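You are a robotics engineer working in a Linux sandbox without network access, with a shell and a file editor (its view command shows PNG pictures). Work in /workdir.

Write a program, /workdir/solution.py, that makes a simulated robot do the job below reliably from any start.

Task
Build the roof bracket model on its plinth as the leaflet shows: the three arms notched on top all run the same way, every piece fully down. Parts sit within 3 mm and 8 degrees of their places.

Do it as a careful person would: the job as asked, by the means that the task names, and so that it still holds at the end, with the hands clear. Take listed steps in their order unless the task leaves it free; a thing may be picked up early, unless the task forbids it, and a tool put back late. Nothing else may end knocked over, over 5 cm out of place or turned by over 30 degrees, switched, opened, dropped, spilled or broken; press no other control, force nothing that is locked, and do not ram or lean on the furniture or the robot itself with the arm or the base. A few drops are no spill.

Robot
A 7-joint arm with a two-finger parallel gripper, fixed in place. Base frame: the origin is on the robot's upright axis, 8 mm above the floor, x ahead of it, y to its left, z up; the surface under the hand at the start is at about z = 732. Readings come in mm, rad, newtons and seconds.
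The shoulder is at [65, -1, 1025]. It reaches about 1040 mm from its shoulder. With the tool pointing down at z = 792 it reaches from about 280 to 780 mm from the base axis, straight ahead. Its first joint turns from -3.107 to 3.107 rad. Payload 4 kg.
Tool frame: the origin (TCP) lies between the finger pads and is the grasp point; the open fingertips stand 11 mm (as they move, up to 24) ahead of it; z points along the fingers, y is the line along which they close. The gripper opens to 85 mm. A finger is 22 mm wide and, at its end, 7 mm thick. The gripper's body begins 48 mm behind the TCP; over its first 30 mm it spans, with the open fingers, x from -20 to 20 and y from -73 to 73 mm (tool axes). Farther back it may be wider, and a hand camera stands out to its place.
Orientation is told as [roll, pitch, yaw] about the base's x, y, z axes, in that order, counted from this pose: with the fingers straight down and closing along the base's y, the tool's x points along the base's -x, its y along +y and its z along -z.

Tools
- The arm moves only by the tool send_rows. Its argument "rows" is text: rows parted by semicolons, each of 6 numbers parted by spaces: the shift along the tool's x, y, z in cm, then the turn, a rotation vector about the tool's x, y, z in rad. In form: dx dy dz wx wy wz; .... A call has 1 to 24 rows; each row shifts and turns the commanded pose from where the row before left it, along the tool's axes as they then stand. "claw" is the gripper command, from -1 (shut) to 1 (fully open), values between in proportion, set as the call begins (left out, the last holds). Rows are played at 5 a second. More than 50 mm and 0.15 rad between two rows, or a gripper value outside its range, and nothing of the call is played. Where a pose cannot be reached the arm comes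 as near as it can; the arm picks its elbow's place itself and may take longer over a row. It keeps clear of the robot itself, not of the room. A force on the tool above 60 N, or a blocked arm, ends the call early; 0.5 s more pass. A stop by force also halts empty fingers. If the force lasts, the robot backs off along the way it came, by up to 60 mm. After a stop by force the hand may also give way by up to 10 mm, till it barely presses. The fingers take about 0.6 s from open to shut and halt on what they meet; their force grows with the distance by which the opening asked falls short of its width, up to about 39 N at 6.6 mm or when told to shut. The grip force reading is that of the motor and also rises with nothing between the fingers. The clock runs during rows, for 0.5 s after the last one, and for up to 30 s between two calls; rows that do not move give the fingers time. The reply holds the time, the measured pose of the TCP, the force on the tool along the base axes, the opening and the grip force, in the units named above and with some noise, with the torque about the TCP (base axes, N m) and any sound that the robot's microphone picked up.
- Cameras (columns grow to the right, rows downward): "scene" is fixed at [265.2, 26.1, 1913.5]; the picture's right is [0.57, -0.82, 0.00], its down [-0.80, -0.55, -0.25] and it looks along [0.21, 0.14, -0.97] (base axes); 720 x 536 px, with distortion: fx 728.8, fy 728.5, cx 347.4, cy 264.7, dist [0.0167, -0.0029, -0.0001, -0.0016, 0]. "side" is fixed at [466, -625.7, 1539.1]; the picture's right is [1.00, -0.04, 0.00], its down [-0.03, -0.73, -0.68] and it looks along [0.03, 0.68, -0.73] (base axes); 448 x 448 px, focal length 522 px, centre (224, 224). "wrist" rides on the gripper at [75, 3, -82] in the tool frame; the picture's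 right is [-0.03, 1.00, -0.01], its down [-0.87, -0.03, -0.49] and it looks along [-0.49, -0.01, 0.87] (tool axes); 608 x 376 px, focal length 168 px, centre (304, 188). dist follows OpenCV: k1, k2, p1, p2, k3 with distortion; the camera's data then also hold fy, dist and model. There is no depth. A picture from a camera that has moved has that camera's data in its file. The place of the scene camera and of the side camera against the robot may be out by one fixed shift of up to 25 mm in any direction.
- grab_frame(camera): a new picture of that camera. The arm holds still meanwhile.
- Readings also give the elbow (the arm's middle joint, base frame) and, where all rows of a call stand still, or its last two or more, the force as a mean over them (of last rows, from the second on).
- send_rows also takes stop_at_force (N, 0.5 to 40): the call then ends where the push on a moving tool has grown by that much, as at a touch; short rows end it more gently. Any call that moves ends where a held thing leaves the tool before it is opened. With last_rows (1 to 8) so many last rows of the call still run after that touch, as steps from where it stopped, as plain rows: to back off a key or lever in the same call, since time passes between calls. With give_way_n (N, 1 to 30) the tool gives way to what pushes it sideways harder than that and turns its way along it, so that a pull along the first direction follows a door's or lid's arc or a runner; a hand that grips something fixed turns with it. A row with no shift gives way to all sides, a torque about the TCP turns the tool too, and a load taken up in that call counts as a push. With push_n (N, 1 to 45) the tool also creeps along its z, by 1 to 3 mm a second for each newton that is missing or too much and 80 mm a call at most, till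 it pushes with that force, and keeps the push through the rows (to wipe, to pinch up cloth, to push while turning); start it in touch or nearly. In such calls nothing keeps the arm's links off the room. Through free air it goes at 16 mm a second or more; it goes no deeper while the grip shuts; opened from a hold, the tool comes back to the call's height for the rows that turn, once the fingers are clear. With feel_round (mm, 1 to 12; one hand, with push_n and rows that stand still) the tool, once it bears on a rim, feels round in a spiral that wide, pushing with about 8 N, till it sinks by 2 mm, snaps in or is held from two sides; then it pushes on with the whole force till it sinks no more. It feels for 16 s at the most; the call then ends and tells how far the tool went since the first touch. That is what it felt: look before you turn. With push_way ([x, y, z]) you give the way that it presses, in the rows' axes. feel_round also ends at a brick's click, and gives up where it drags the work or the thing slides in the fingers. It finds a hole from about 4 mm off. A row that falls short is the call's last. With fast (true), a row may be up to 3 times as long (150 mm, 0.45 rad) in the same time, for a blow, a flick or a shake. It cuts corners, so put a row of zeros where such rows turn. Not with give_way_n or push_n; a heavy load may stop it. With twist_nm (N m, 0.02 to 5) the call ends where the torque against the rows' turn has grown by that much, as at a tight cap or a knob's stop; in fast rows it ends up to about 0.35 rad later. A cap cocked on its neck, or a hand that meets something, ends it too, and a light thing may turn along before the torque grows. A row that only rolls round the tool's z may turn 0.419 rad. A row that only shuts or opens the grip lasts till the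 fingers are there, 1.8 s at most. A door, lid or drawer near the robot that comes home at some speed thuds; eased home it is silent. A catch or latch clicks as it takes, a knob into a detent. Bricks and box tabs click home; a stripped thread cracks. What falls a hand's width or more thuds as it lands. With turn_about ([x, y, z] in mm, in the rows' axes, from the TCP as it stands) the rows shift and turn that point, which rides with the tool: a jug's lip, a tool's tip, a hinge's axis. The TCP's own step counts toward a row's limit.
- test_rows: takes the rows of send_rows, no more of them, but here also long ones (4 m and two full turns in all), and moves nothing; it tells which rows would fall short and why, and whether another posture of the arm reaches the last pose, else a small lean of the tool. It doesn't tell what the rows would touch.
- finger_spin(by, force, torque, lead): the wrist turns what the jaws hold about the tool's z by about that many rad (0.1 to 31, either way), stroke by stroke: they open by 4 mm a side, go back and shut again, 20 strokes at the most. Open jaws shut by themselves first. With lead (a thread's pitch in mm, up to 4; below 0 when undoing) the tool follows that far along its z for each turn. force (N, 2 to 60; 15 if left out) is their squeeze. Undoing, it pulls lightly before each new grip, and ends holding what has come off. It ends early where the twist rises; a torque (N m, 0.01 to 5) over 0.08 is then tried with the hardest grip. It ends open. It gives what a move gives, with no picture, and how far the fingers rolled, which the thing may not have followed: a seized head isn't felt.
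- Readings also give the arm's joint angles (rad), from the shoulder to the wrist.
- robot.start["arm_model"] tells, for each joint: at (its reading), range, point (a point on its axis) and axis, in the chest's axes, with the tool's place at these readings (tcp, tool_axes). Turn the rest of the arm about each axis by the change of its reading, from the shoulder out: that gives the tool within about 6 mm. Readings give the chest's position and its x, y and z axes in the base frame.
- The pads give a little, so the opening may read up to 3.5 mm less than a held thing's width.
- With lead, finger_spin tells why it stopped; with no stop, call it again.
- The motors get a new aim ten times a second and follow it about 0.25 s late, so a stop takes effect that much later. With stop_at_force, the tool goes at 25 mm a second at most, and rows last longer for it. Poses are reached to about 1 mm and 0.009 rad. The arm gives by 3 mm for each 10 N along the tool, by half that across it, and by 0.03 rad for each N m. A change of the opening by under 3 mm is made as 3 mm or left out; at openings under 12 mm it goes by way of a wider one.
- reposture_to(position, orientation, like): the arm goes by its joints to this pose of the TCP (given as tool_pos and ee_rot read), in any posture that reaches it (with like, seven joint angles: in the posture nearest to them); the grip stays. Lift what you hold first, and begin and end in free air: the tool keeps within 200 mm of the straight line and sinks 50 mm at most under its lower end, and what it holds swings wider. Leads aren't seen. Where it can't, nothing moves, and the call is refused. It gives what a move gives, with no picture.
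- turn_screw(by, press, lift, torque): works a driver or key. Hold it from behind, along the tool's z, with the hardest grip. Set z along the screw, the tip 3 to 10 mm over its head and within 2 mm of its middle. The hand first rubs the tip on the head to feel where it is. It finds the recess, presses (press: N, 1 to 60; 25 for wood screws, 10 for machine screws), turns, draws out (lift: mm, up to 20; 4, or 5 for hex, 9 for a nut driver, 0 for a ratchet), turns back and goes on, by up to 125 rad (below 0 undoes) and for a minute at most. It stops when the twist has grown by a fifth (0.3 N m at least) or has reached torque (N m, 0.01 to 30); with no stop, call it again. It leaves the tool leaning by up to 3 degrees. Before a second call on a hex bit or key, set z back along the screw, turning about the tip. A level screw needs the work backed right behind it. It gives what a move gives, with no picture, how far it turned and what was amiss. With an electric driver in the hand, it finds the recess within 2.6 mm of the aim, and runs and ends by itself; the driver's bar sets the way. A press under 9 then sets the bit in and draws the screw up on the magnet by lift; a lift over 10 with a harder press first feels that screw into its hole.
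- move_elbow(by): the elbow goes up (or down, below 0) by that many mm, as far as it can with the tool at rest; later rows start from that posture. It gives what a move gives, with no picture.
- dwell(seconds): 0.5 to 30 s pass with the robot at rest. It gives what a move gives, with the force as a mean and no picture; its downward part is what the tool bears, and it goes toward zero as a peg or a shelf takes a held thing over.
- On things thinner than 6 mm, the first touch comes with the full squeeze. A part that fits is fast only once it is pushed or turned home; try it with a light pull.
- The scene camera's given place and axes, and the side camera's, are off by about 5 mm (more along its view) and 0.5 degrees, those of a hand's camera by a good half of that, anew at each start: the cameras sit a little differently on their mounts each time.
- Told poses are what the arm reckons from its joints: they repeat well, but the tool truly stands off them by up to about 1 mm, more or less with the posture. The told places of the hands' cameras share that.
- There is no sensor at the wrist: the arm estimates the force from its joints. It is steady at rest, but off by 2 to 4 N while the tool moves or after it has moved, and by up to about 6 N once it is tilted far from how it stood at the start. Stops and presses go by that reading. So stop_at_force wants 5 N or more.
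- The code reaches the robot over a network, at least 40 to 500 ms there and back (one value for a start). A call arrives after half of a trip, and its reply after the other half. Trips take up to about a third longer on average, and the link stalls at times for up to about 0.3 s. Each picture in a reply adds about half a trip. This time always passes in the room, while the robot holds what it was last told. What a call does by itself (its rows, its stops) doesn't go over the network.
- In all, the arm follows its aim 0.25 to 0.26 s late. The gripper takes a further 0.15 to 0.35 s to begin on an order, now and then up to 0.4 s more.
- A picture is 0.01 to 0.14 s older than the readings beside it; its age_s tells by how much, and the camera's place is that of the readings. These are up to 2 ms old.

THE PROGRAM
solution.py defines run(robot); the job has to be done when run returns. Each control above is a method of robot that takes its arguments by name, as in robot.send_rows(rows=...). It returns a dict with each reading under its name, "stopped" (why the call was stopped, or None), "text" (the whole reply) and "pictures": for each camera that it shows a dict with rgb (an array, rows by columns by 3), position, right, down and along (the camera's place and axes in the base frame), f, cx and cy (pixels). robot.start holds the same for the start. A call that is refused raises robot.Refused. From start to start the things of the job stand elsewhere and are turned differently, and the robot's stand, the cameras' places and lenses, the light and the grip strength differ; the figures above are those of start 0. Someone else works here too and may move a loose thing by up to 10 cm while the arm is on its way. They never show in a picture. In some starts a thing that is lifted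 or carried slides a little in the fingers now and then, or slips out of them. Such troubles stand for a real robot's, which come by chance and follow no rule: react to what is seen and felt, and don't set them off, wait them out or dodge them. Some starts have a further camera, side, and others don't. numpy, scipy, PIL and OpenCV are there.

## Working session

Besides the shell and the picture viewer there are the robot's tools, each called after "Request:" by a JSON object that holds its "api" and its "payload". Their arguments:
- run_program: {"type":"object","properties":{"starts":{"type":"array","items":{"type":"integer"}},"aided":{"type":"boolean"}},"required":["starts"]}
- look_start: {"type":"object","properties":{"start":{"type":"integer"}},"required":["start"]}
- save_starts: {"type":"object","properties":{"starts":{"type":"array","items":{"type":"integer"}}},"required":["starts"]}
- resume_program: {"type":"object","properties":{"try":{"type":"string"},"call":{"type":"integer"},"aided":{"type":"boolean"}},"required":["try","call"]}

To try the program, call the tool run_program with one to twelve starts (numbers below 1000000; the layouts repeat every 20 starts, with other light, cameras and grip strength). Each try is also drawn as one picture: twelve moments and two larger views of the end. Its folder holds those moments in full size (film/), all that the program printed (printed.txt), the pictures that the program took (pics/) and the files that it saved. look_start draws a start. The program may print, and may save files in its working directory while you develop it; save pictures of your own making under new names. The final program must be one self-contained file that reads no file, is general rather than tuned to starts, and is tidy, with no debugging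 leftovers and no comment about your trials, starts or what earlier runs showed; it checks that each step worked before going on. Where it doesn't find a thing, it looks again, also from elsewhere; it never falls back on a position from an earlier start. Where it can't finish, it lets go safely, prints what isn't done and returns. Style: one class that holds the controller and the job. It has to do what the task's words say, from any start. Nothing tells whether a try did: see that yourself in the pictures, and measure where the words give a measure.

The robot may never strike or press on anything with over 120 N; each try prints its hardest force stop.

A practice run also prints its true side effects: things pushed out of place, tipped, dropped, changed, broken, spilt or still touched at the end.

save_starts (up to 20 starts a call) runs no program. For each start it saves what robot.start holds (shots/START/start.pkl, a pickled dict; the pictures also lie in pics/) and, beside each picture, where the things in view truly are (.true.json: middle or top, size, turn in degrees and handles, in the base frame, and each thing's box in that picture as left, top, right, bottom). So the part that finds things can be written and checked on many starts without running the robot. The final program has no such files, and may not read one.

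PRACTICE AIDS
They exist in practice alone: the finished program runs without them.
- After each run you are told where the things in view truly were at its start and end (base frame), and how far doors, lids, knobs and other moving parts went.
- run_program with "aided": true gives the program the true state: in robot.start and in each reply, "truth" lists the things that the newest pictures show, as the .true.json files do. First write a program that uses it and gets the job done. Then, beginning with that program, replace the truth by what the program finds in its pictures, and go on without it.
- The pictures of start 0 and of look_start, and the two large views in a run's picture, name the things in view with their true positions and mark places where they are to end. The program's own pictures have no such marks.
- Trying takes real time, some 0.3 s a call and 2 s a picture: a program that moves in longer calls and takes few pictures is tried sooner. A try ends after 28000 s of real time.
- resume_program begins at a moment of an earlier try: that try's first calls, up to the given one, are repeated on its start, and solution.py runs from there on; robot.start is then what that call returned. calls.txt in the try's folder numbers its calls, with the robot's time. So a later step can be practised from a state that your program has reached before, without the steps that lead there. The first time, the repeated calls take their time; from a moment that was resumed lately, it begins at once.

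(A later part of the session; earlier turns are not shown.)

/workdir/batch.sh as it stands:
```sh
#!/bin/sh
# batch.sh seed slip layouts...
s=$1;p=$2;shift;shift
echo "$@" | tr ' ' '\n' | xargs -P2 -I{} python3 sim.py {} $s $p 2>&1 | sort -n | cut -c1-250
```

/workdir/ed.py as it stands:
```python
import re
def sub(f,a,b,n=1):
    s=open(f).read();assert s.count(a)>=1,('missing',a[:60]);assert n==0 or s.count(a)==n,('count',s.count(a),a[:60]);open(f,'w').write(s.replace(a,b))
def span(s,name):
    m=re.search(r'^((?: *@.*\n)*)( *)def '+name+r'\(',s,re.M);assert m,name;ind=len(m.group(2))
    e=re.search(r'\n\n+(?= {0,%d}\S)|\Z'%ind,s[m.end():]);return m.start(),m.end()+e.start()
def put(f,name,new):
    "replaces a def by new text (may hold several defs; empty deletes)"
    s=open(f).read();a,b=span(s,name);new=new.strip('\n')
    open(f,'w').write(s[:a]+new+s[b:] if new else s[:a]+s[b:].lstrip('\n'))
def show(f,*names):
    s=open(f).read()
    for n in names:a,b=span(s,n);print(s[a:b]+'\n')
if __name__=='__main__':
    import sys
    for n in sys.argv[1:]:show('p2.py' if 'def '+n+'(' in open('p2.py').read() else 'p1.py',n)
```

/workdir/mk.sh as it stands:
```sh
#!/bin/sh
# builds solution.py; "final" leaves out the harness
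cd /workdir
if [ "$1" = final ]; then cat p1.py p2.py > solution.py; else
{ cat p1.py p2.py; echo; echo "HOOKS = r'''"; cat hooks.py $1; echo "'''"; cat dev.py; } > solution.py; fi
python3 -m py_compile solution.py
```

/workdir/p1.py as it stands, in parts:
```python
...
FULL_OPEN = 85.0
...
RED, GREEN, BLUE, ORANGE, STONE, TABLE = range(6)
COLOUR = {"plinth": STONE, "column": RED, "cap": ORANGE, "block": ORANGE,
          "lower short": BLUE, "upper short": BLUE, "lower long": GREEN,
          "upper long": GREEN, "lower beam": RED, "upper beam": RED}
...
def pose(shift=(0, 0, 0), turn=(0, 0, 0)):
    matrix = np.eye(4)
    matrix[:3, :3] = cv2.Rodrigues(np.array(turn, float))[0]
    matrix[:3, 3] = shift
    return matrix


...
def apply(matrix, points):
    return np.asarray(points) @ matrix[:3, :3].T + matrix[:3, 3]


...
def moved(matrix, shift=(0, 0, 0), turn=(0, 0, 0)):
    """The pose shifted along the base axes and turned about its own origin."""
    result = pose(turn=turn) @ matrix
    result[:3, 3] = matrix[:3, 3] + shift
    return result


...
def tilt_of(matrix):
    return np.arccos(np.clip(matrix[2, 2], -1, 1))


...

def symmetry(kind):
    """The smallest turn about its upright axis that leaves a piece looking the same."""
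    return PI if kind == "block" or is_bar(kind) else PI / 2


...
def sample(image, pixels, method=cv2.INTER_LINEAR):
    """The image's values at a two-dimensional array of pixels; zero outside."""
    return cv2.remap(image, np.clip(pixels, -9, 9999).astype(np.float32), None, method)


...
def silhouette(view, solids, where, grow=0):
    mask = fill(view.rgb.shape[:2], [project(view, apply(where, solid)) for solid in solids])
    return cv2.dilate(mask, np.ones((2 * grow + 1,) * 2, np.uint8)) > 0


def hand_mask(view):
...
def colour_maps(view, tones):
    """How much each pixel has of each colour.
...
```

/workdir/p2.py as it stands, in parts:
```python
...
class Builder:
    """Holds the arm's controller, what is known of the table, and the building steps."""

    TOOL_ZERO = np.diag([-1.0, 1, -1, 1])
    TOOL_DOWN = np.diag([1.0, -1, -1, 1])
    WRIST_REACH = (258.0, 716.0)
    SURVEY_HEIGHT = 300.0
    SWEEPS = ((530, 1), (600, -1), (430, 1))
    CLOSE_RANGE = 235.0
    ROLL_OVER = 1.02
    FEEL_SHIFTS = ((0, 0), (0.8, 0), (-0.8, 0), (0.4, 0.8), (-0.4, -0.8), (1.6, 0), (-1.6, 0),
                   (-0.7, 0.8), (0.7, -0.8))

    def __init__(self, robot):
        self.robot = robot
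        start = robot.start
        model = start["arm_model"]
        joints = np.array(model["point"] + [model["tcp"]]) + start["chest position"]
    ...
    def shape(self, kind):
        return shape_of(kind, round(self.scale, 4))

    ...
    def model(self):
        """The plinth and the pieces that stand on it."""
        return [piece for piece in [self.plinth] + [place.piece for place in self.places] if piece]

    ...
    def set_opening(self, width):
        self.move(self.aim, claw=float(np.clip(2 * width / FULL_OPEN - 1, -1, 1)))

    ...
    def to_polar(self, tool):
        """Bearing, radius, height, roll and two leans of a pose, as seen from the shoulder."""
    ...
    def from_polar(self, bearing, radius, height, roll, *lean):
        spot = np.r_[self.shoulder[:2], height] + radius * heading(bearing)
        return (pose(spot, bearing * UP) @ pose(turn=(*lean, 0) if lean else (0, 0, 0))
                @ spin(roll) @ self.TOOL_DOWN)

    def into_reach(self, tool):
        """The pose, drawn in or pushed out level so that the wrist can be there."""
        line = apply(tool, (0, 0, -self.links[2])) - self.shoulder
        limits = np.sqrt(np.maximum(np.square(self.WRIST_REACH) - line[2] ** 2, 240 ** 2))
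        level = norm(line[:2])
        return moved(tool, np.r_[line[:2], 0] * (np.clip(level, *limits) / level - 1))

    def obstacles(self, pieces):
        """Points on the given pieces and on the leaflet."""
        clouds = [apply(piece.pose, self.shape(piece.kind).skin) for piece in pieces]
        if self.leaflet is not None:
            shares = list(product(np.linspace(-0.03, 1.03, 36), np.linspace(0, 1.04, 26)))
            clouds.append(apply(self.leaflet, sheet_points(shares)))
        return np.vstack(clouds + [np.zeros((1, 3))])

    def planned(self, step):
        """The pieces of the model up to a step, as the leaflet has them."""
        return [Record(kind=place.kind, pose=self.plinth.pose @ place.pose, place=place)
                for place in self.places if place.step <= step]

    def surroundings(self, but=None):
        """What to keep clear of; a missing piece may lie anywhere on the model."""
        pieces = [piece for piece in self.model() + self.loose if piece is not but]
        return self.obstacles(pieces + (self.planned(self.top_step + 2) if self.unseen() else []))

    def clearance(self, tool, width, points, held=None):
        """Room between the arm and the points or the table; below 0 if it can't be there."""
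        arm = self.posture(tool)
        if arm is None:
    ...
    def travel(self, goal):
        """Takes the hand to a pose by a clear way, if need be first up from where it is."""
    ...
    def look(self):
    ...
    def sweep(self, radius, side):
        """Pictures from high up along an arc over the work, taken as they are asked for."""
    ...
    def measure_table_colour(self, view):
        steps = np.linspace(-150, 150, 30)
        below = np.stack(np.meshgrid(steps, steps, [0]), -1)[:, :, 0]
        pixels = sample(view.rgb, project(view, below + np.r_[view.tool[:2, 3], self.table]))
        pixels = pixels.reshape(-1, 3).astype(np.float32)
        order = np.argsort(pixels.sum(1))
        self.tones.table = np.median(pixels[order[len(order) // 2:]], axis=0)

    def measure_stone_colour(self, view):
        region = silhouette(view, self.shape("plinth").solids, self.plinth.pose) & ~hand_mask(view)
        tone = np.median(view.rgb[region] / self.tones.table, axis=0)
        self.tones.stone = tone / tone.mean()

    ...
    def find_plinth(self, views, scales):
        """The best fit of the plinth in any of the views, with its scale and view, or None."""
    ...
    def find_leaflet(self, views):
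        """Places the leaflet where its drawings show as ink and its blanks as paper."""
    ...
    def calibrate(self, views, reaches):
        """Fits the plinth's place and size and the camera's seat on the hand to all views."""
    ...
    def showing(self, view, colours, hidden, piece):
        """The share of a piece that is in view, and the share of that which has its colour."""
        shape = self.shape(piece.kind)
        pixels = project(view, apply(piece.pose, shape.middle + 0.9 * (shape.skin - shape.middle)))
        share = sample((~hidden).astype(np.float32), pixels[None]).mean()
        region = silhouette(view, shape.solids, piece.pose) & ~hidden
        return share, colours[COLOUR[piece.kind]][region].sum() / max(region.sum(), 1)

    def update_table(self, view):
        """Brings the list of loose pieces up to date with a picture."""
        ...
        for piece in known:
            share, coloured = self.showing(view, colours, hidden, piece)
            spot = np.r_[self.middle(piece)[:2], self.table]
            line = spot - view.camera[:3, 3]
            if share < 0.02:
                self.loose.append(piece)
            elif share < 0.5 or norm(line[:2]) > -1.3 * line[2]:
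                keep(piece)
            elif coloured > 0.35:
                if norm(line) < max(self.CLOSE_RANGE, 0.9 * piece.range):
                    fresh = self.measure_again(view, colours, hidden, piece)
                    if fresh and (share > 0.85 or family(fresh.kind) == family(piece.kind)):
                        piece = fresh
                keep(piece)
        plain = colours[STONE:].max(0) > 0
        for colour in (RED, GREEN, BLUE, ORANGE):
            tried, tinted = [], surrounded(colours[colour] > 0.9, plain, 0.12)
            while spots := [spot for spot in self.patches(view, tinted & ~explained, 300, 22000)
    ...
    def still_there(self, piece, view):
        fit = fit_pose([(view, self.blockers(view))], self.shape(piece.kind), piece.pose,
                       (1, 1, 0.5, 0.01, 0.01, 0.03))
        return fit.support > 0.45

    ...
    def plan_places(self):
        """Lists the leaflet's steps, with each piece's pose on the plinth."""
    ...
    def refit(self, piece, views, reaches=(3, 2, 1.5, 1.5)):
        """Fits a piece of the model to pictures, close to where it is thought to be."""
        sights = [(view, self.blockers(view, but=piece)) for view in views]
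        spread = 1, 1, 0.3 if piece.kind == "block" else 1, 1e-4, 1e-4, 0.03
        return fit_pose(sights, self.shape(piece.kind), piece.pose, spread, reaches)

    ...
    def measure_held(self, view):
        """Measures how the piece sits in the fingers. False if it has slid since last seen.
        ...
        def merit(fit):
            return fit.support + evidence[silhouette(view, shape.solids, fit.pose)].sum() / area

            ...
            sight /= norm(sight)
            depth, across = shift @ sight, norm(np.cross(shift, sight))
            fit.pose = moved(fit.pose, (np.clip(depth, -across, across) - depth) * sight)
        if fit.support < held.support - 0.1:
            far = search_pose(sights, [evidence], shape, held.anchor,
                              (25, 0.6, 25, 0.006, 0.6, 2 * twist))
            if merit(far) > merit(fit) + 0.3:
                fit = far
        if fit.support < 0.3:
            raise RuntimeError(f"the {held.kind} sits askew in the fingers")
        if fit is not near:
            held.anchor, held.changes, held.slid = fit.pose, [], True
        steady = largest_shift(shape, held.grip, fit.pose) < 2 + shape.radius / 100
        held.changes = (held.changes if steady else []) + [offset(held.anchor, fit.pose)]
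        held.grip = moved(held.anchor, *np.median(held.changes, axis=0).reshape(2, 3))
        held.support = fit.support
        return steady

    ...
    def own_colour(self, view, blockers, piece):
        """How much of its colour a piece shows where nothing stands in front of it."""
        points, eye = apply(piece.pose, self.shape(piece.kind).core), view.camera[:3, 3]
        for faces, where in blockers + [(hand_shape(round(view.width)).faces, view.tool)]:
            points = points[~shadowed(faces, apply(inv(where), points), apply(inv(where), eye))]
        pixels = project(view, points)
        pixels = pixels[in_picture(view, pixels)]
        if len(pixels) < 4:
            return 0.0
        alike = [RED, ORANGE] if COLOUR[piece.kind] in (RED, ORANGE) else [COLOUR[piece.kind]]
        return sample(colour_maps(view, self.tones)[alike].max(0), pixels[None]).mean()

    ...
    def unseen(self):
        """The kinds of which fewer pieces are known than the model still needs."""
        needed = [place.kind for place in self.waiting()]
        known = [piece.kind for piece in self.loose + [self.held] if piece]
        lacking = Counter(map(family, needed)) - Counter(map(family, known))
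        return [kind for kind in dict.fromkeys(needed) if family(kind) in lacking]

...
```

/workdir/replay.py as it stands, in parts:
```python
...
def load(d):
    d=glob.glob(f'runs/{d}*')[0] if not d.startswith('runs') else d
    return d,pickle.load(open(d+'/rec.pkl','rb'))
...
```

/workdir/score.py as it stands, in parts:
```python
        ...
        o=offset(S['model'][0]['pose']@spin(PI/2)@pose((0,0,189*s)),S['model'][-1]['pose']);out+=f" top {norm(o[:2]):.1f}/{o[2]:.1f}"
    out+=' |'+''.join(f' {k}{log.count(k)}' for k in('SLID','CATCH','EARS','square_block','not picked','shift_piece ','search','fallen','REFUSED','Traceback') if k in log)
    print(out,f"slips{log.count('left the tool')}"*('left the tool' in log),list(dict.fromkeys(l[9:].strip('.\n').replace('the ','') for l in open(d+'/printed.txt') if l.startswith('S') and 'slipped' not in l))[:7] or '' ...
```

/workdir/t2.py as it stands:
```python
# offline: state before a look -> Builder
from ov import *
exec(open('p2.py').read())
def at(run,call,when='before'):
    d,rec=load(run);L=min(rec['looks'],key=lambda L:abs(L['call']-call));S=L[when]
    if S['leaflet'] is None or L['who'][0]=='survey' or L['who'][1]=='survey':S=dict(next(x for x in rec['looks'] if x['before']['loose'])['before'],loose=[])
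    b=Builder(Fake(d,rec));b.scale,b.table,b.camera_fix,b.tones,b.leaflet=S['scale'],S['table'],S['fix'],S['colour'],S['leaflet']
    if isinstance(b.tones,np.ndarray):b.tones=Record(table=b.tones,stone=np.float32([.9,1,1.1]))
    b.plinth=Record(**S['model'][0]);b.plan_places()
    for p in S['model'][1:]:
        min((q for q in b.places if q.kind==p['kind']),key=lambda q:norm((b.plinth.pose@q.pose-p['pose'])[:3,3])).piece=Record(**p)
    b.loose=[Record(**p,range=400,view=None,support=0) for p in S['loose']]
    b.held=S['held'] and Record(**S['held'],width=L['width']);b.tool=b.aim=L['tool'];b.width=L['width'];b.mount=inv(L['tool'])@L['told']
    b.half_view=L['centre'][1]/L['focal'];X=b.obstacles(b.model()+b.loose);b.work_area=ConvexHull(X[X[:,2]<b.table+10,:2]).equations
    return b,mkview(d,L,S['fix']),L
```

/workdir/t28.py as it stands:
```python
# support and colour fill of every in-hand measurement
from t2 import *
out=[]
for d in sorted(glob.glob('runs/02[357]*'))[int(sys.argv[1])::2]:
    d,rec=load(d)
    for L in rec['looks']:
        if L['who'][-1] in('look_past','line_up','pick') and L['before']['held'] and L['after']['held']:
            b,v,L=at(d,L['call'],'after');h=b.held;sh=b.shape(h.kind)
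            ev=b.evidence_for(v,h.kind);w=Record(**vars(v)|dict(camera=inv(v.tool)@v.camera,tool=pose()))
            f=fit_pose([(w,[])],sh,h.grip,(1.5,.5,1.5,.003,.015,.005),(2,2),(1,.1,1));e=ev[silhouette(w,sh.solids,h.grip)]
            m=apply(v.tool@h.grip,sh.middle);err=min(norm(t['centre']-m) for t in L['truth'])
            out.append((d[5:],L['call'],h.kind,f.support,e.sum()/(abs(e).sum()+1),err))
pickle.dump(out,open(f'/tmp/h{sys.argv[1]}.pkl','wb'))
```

```bash
cd /workdir && cat > _e.py <<'E'
from ed import *
f='p2.py'
put(f,'survey','''
    def overview(self):
        """Sweeps over the table until the plinth and the leaflet are found. Gives the views."""
        views, self.camera_fix = [], np.eye(4)
        for radius, side in self.SWEEPS:
            views += self.sweep(radius, side)
            self.measure_table_colour(views[3])
            found = self.find_plinth(views, (0.9, 0.95, 1.0, 1.05, 1.1))
            if found:
                self.plinth, self.scale = Record(kind="plinth", pose=found.pose), found.scale
                self.measure_stone_colour(found.view)
                self.calibrate([found.view], (3, 2))
                self.calibrate(views, (9, 7, 5, 3, 2))
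                self.leaflet = self.find_leaflet(views)
                if self.leaflet is not None:
                    return views
        raise RuntimeError("the plinth and the leaflet were not both found")

    def circle_plinth(self):
        """Close pictures of the plinth from all sides."""
        self.set_opening(FULL_OPEN)
        views, centre = [], self.plinth.pose[:3, 3]
        bearing, points = self.to_polar(self.plinth.pose @ self.TOOL_DOWN)[0], self.surroundings()
        for roll, height, aside, *lean in self.PLINTH_VIEWS:
            tool = self.from_polar(bearing, 0, 0, roll, *lean)
            tool = self.into_reach(moved(tool, centre - apply(tool, (15, aside, height))))
            if self.clearance(tool, FULL_OPEN, points) > 25:
                self.travel(tool)
                views.append(self.look())
        return views

    def survey(self):
        """Calibrates the hand camera on the plinth, anew if that is moved, and finds the pieces."""
        for _ in range(4):
            far = self.overview()
            close = self.circle_plinth()
            self.calibrate(far + close, (9, 7, 5, 3, 2, 1.5, 1.5))
            if all(self.refit(self.plinth, [view], [1.5]).support > 0.4 for view in close):
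                break
        else:
            raise RuntimeError("the pictures of the plinth don't agree")
        self.plan_places()
        for view in far + close:
            self.update_table(view)
        corners = self.obstacles(self.model() + self.loose)
        corners = corners[corners[:, 2] < self.table + 10, :2]
        self.work_area = ConvexHull(corners).equations
''')
sub(f,'''    CLOSE_RANGE = 235.0
''','''    PLINTH_VIEWS = ((2.3, 170, 60, 0, 0), (1.5, 115, 0, 0.3, 0), (0.8, 105, -40, 0, 0),
                    (0, 115, 0, -0.3, 0), (-0.8, 105, 40, 0, 0), (-1.5, 115, 0, 0.3, 0),
                    (-2.3, 170, -60, 0, 0))
    CLOSE_RANGE = 235.0
''')
sub(f,'            elif coloured > 0.35:\n','            elif coloured > 0.35 or self.still_there(piece, view):\n')
put(f,'surroundings','''
    def surroundings(self, but=None):
        """What to keep clear of; a piece that is missing after a fall may lie on the model."""
        pieces = [piece for piece in self.model() + self.loose if piece is not but]
        if self.fallen and self.unseen():
            pieces += self.planned(self.top_step + 2)
        return self.obstacles(pieces)
''')
sub('p1.py','''def symmetry(kind):''','''def hues_of(kind):
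    """The colours that a piece may show; in shade or glare red and orange look alike."""
    return [RED, ORANGE] if COLOUR[kind] in (RED, ORANGE) else [COLOUR[kind]]


def symmetry(kind):''')
put(f,'evidence_for','''
    def evidence_for(self, view, kind):
        """How well each pixel agrees with a piece of a kind being there, from -1 to 1."""
        colours, hand = colour_maps(view, self.tones), hand_mask(view)
        evidence = (2 * colours[hues_of(kind)].max(0) - 1) * ~hand
        for piece in self.model()[1:] + self.loose:
            if self.showing(view, colours, hand, piece)[0] > 0:
                region = silhouette(view, self.shape(piece.kind).solids, piece.pose, 1)
                top = 0.1 if COLOUR[piece.kind] in hues_of(kind) else 1
                evidence[region] = np.clip(evidence[region], -0.3, top)
        return evidence
''')
sub(f,'''        alike = [RED, ORANGE] if COLOUR[piece.kind] in (RED, ORANGE) else [COLOUR[piece.kind]]
        return sample(colour_maps(view, self.tones)[alike].max(0), pixels[None]).mean()''',
'''        tint = colour_maps(view, self.tones)[hues_of(piece.kind)].max(0)
        return sample(tint, pixels[None]).mean()''')
E
python3 _e.py && grep -n "evidence_for" p2.py; python3 t28.py 0 & python3 t28.py 1; wait; python3 - <<'E'
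import pickle,numpy as np
o=pickle.load(open('/tmp/h0.pkl','rb'))+pickle.load(open('/tmp/h1.pkl','rb'));o=[x for x in o if x[0]!='027_start34'];print(len(o))
for k in sorted({x[2] for x in o}):
    a=np.array([x[3:5] for x in o if x[2]==k]);print(k,np.round(np.percentile(a,[0,2,10,50],axis=0).T,2).tolist())
for x in sorted(o,key=lambda x:x[3]+x[4])[:6]+sorted(o,key=lambda x:x[3])[:22]:print(*x[:3],np.round(x[3:],2))
E
```

```text
541:    def evidence_for(self, view, kind):
554:        shape, evidence = self.shape(kind), [self.evidence_for(view, kind) for view in views]
1065:        evidence = self.evidence_for(view, held.kind)
1327
block [[0.52, 0.62, 0.68, 0.76], [-0.65, -0.33, 0.54, 0.9]]
cap [[0.31, 0.38, 0.72, 0.78], [-0.28, 0.24, 0.66, 0.96]]
column [[0.62, 0.7, 0.78, 0.85], [0.43, 0.74, 0.8, 0.96]]
lower beam [[0.75, 0.77, 0.8, 0.87], [0.87, 0.89, 0.95, 0.99]]
lower long [[0.73, 0.74, 0.76, 0.82], [0.63, 0.68, 0.85, 0.92]]
lower short [[0.77, 0.78, 0.83, 0.86], [0.75, 0.81, 0.84, 0.88]]
upper beam [[0.68, 0.77, 0.83, 0.9], [0.7, 0.85, 0.96, 0.99]]
upper long [[0.36, 0.48, 0.71, 0.85], [0.48, 0.68, 0.87, 0.92]]
upper short [[0.85, 0.86, 0.87, 0.92], [0.81, 0.82, 0.85, 0.88]]
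027_start37 79 cap [ 0.35 -0.28 28.5 ]
023_start14 245 block [ 0.74 -0.65  0.99]
025_start28 348 block [ 0.83 -0.62  1.64]
025_start28 247 block [ 0.77 -0.54  1.5 ]
027_start37 77 cap [ 0.39 -0.15 28.33]
025_start28 346 block [ 0.61 -0.32  1.54]
027_start37 83 cap [ 0.31  0.43 21.9 ]
027_start37 79 cap [ 0.35 -0.28 28.5 ]
023_start17 315 upper long [0.36 0.77 3.41]
023_start17 325 upper long [0.37 0.74 2.78]
027_start37 77 cap [ 0.39 -0.15 28.33]
023_start16 350 upper long [0.49 0.9  7.15]
027_start38 241 block [0.52 0.95 1.03]
023_start17 327 upper long [0.53 0.79 2.98]
023_start17 331 upper long [0.55 0.8  3.42]
023_start16 352 upper long [0.55 0.94 7.07]
025_start23 188 block [0.56 0.99 0.36]
023_start15 229 block [0.57 0.92 1.94]
025_start23 410 block [0.58 0.92 0.93]
023_start15 227 block [0.59 0.87 1.07]
023_start16 356 upper long [0.59 0.86 6.91]
027_start41 222 block [0.6  0.89 0.77]
023_start15 255 block [0.61 0.84 0.82]
025_start28 346 block [ 0.61 -0.32  1.54]
023_start15 283 block [0.61 0.9  1.07]
025_start23 207 block [0.61 0.99 1.2 ]
027_start32 203 block [0.62 0.88 1.09]
027_start38 76 column [0.62 0.93 1.33]
```

```bash
cd /workdir && cat > _e.py <<'E'
from ed import *
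sub('p2.py','        if fit.support < 0.3:\n','        if fit.support < 0.3 or (fit.support < 0.5 and merit(fit) < 0.8):\n')
E
python3 _e.py; cat > t30.py <<'E'
# replay measure_held over recorded holds; prints the holds with a slide, a refusal or a large error
from t2 import *
n=0
for d in sorted(sum([glob.glob(f'runs/{p}*') for p in sys.argv[2:]],[]))[int(sys.argv[1])::2]:
    if d[5:] in('027_start34','027_start42','027_start53'):continue
    d,rec=load(d);H=[]
    for L in rec['looks']:
        if L['who'][-1] in('look_past','line_up','pick') and L['before']['held']:
            if L['who'][-1]=='pick':H.append([])
            H[-1].append(L)
    for Ls in H:
        h=Ls[0]['before']['held'];held=Record(kind=h['kind'],width=Ls[0]['width'],grip=h['grip'],anchor=h['grip'],changes=[],support=.75,slid=False);out='';flag=False
        for L in Ls[:7]:
            b,v,L=at(d,L['call']);b.held=held;n+=1
            try:ok=b.measure_held(v)
            except RuntimeError:ok=None
            m=apply(v.tool@held.grip,b.shape(held.kind).middle);t=min(L['truth'],key=lambda t:norm(t['centre']-m));e=(m-t['centre'])*(held.kind!='upper beam')
            out+=f" {'' if ok else '!' if ok is None else '*'}{norm(e[:2]):.1f}/{e[2]:.1f} t{np.degrees(tilt_of(v.tool@held.grip)):.0f}:{t['tilt']}";flag|=not ok or held.slid or norm(e)>3
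        if flag:print(d[6:8]+d[14:],Ls[0]['call'],held.kind,out)
print(n)
E
python3 t30.py 0 023 025 027 & python3 t30.py 1 023 025 027; wait
```

```text
2316 332 upper long  0.5/-0.6 t0:0 0.1/-1.4 t0:0 0.7/-1.4 t0:0 *1.1/0.7 t3:4 *0.5/-1.9 t11:12 0.1/-1.9 t11:12 0.8/-1.7 t11:12
2316 585 lower beam  !3.7/3.2 t80:90
2316 699 upper beam  0.0/-0.0 t0:0 0.0/0.0 t0:0 0.0/0.0 t1:0 *0.0/0.0 t4:0 0.0/0.0 t3:0 0.0/0.0 t3:0 *0.0/0.0 t1:0
2527 282 lower long  *0.5/1.0 t2:2 *0.9/0.4 t3:2 1.0/1.2 t0:0 1.3/0.3 t0:0 1.4/1.1 t0:0
2527 315 upper long  1.4/1.5 t0:0 0.6/1.4 t0:1 0.4/1.0 t0:0 *0.9/1.9 t3:4 1.7/2.6 t0:1 1.6/2.2 t0:1 1.1/1.8 t0:1
2527 358 block  *1.3/1.2 t8:4
2527 490 block  *12.8/-5.3 t61:91
2736 338 block  0.1/-0.7 t0:0 *1.6/1.6 t1:0 0.6/2.0 t1:1 1.2/2.0 t1:1 1.3/1.7 t1:1
824
2317 307 upper long  0.1/0.0 t0:0 0.5/0.1 t0:0 0.5/0.6 t0:0 *0.6/0.8 t3:4 0.3/0.1 t4:4 0.2/0.0 t4:4 0.6/-0.1 t4:4
2526 184 block  0.3/-0.2 t0:0 *1.5/2.5 t0:0 1.5/2.3 t0:0 1.7/2.5 t0:0 1.7/2.5 t0:0
2526 338 block  *0.8/0.3 t1:0 0.3/0.4 t0:1 0.4/0.9 t1:1 0.5/1.3 t0:0
2526 573 upper beam  0.0/-0.0 t0:0 *0.0/0.0 t5:0 0.0/0.0 t0:0 0.0/0.0 t0:0 0.0/0.0 t0:0
2737 75 cap  0.3/0.9 t0:0 !2.2/28.0 t0:46 !1.6/28.1 t0:46 *1.3/-0.2 t9:9
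840
```

```bash
cd /workdir && ./mk.sh && awk 'length>100{print FILENAME": "FNR": "$0}' p1.py p2.py; sed -i "s/out+=' |'+/out+=' |'+' resurvey'*(log.count('cal 15')>1)+/" score.py; ./batch.sh 42 0.1 5 9
```

```text
5 42 built 16 calls 565 slip cap 0.0@90 slip block 1.6@241
9 42 built 16 calls 550 slip olumn 0.0@44 slip block 1.6P@332
```

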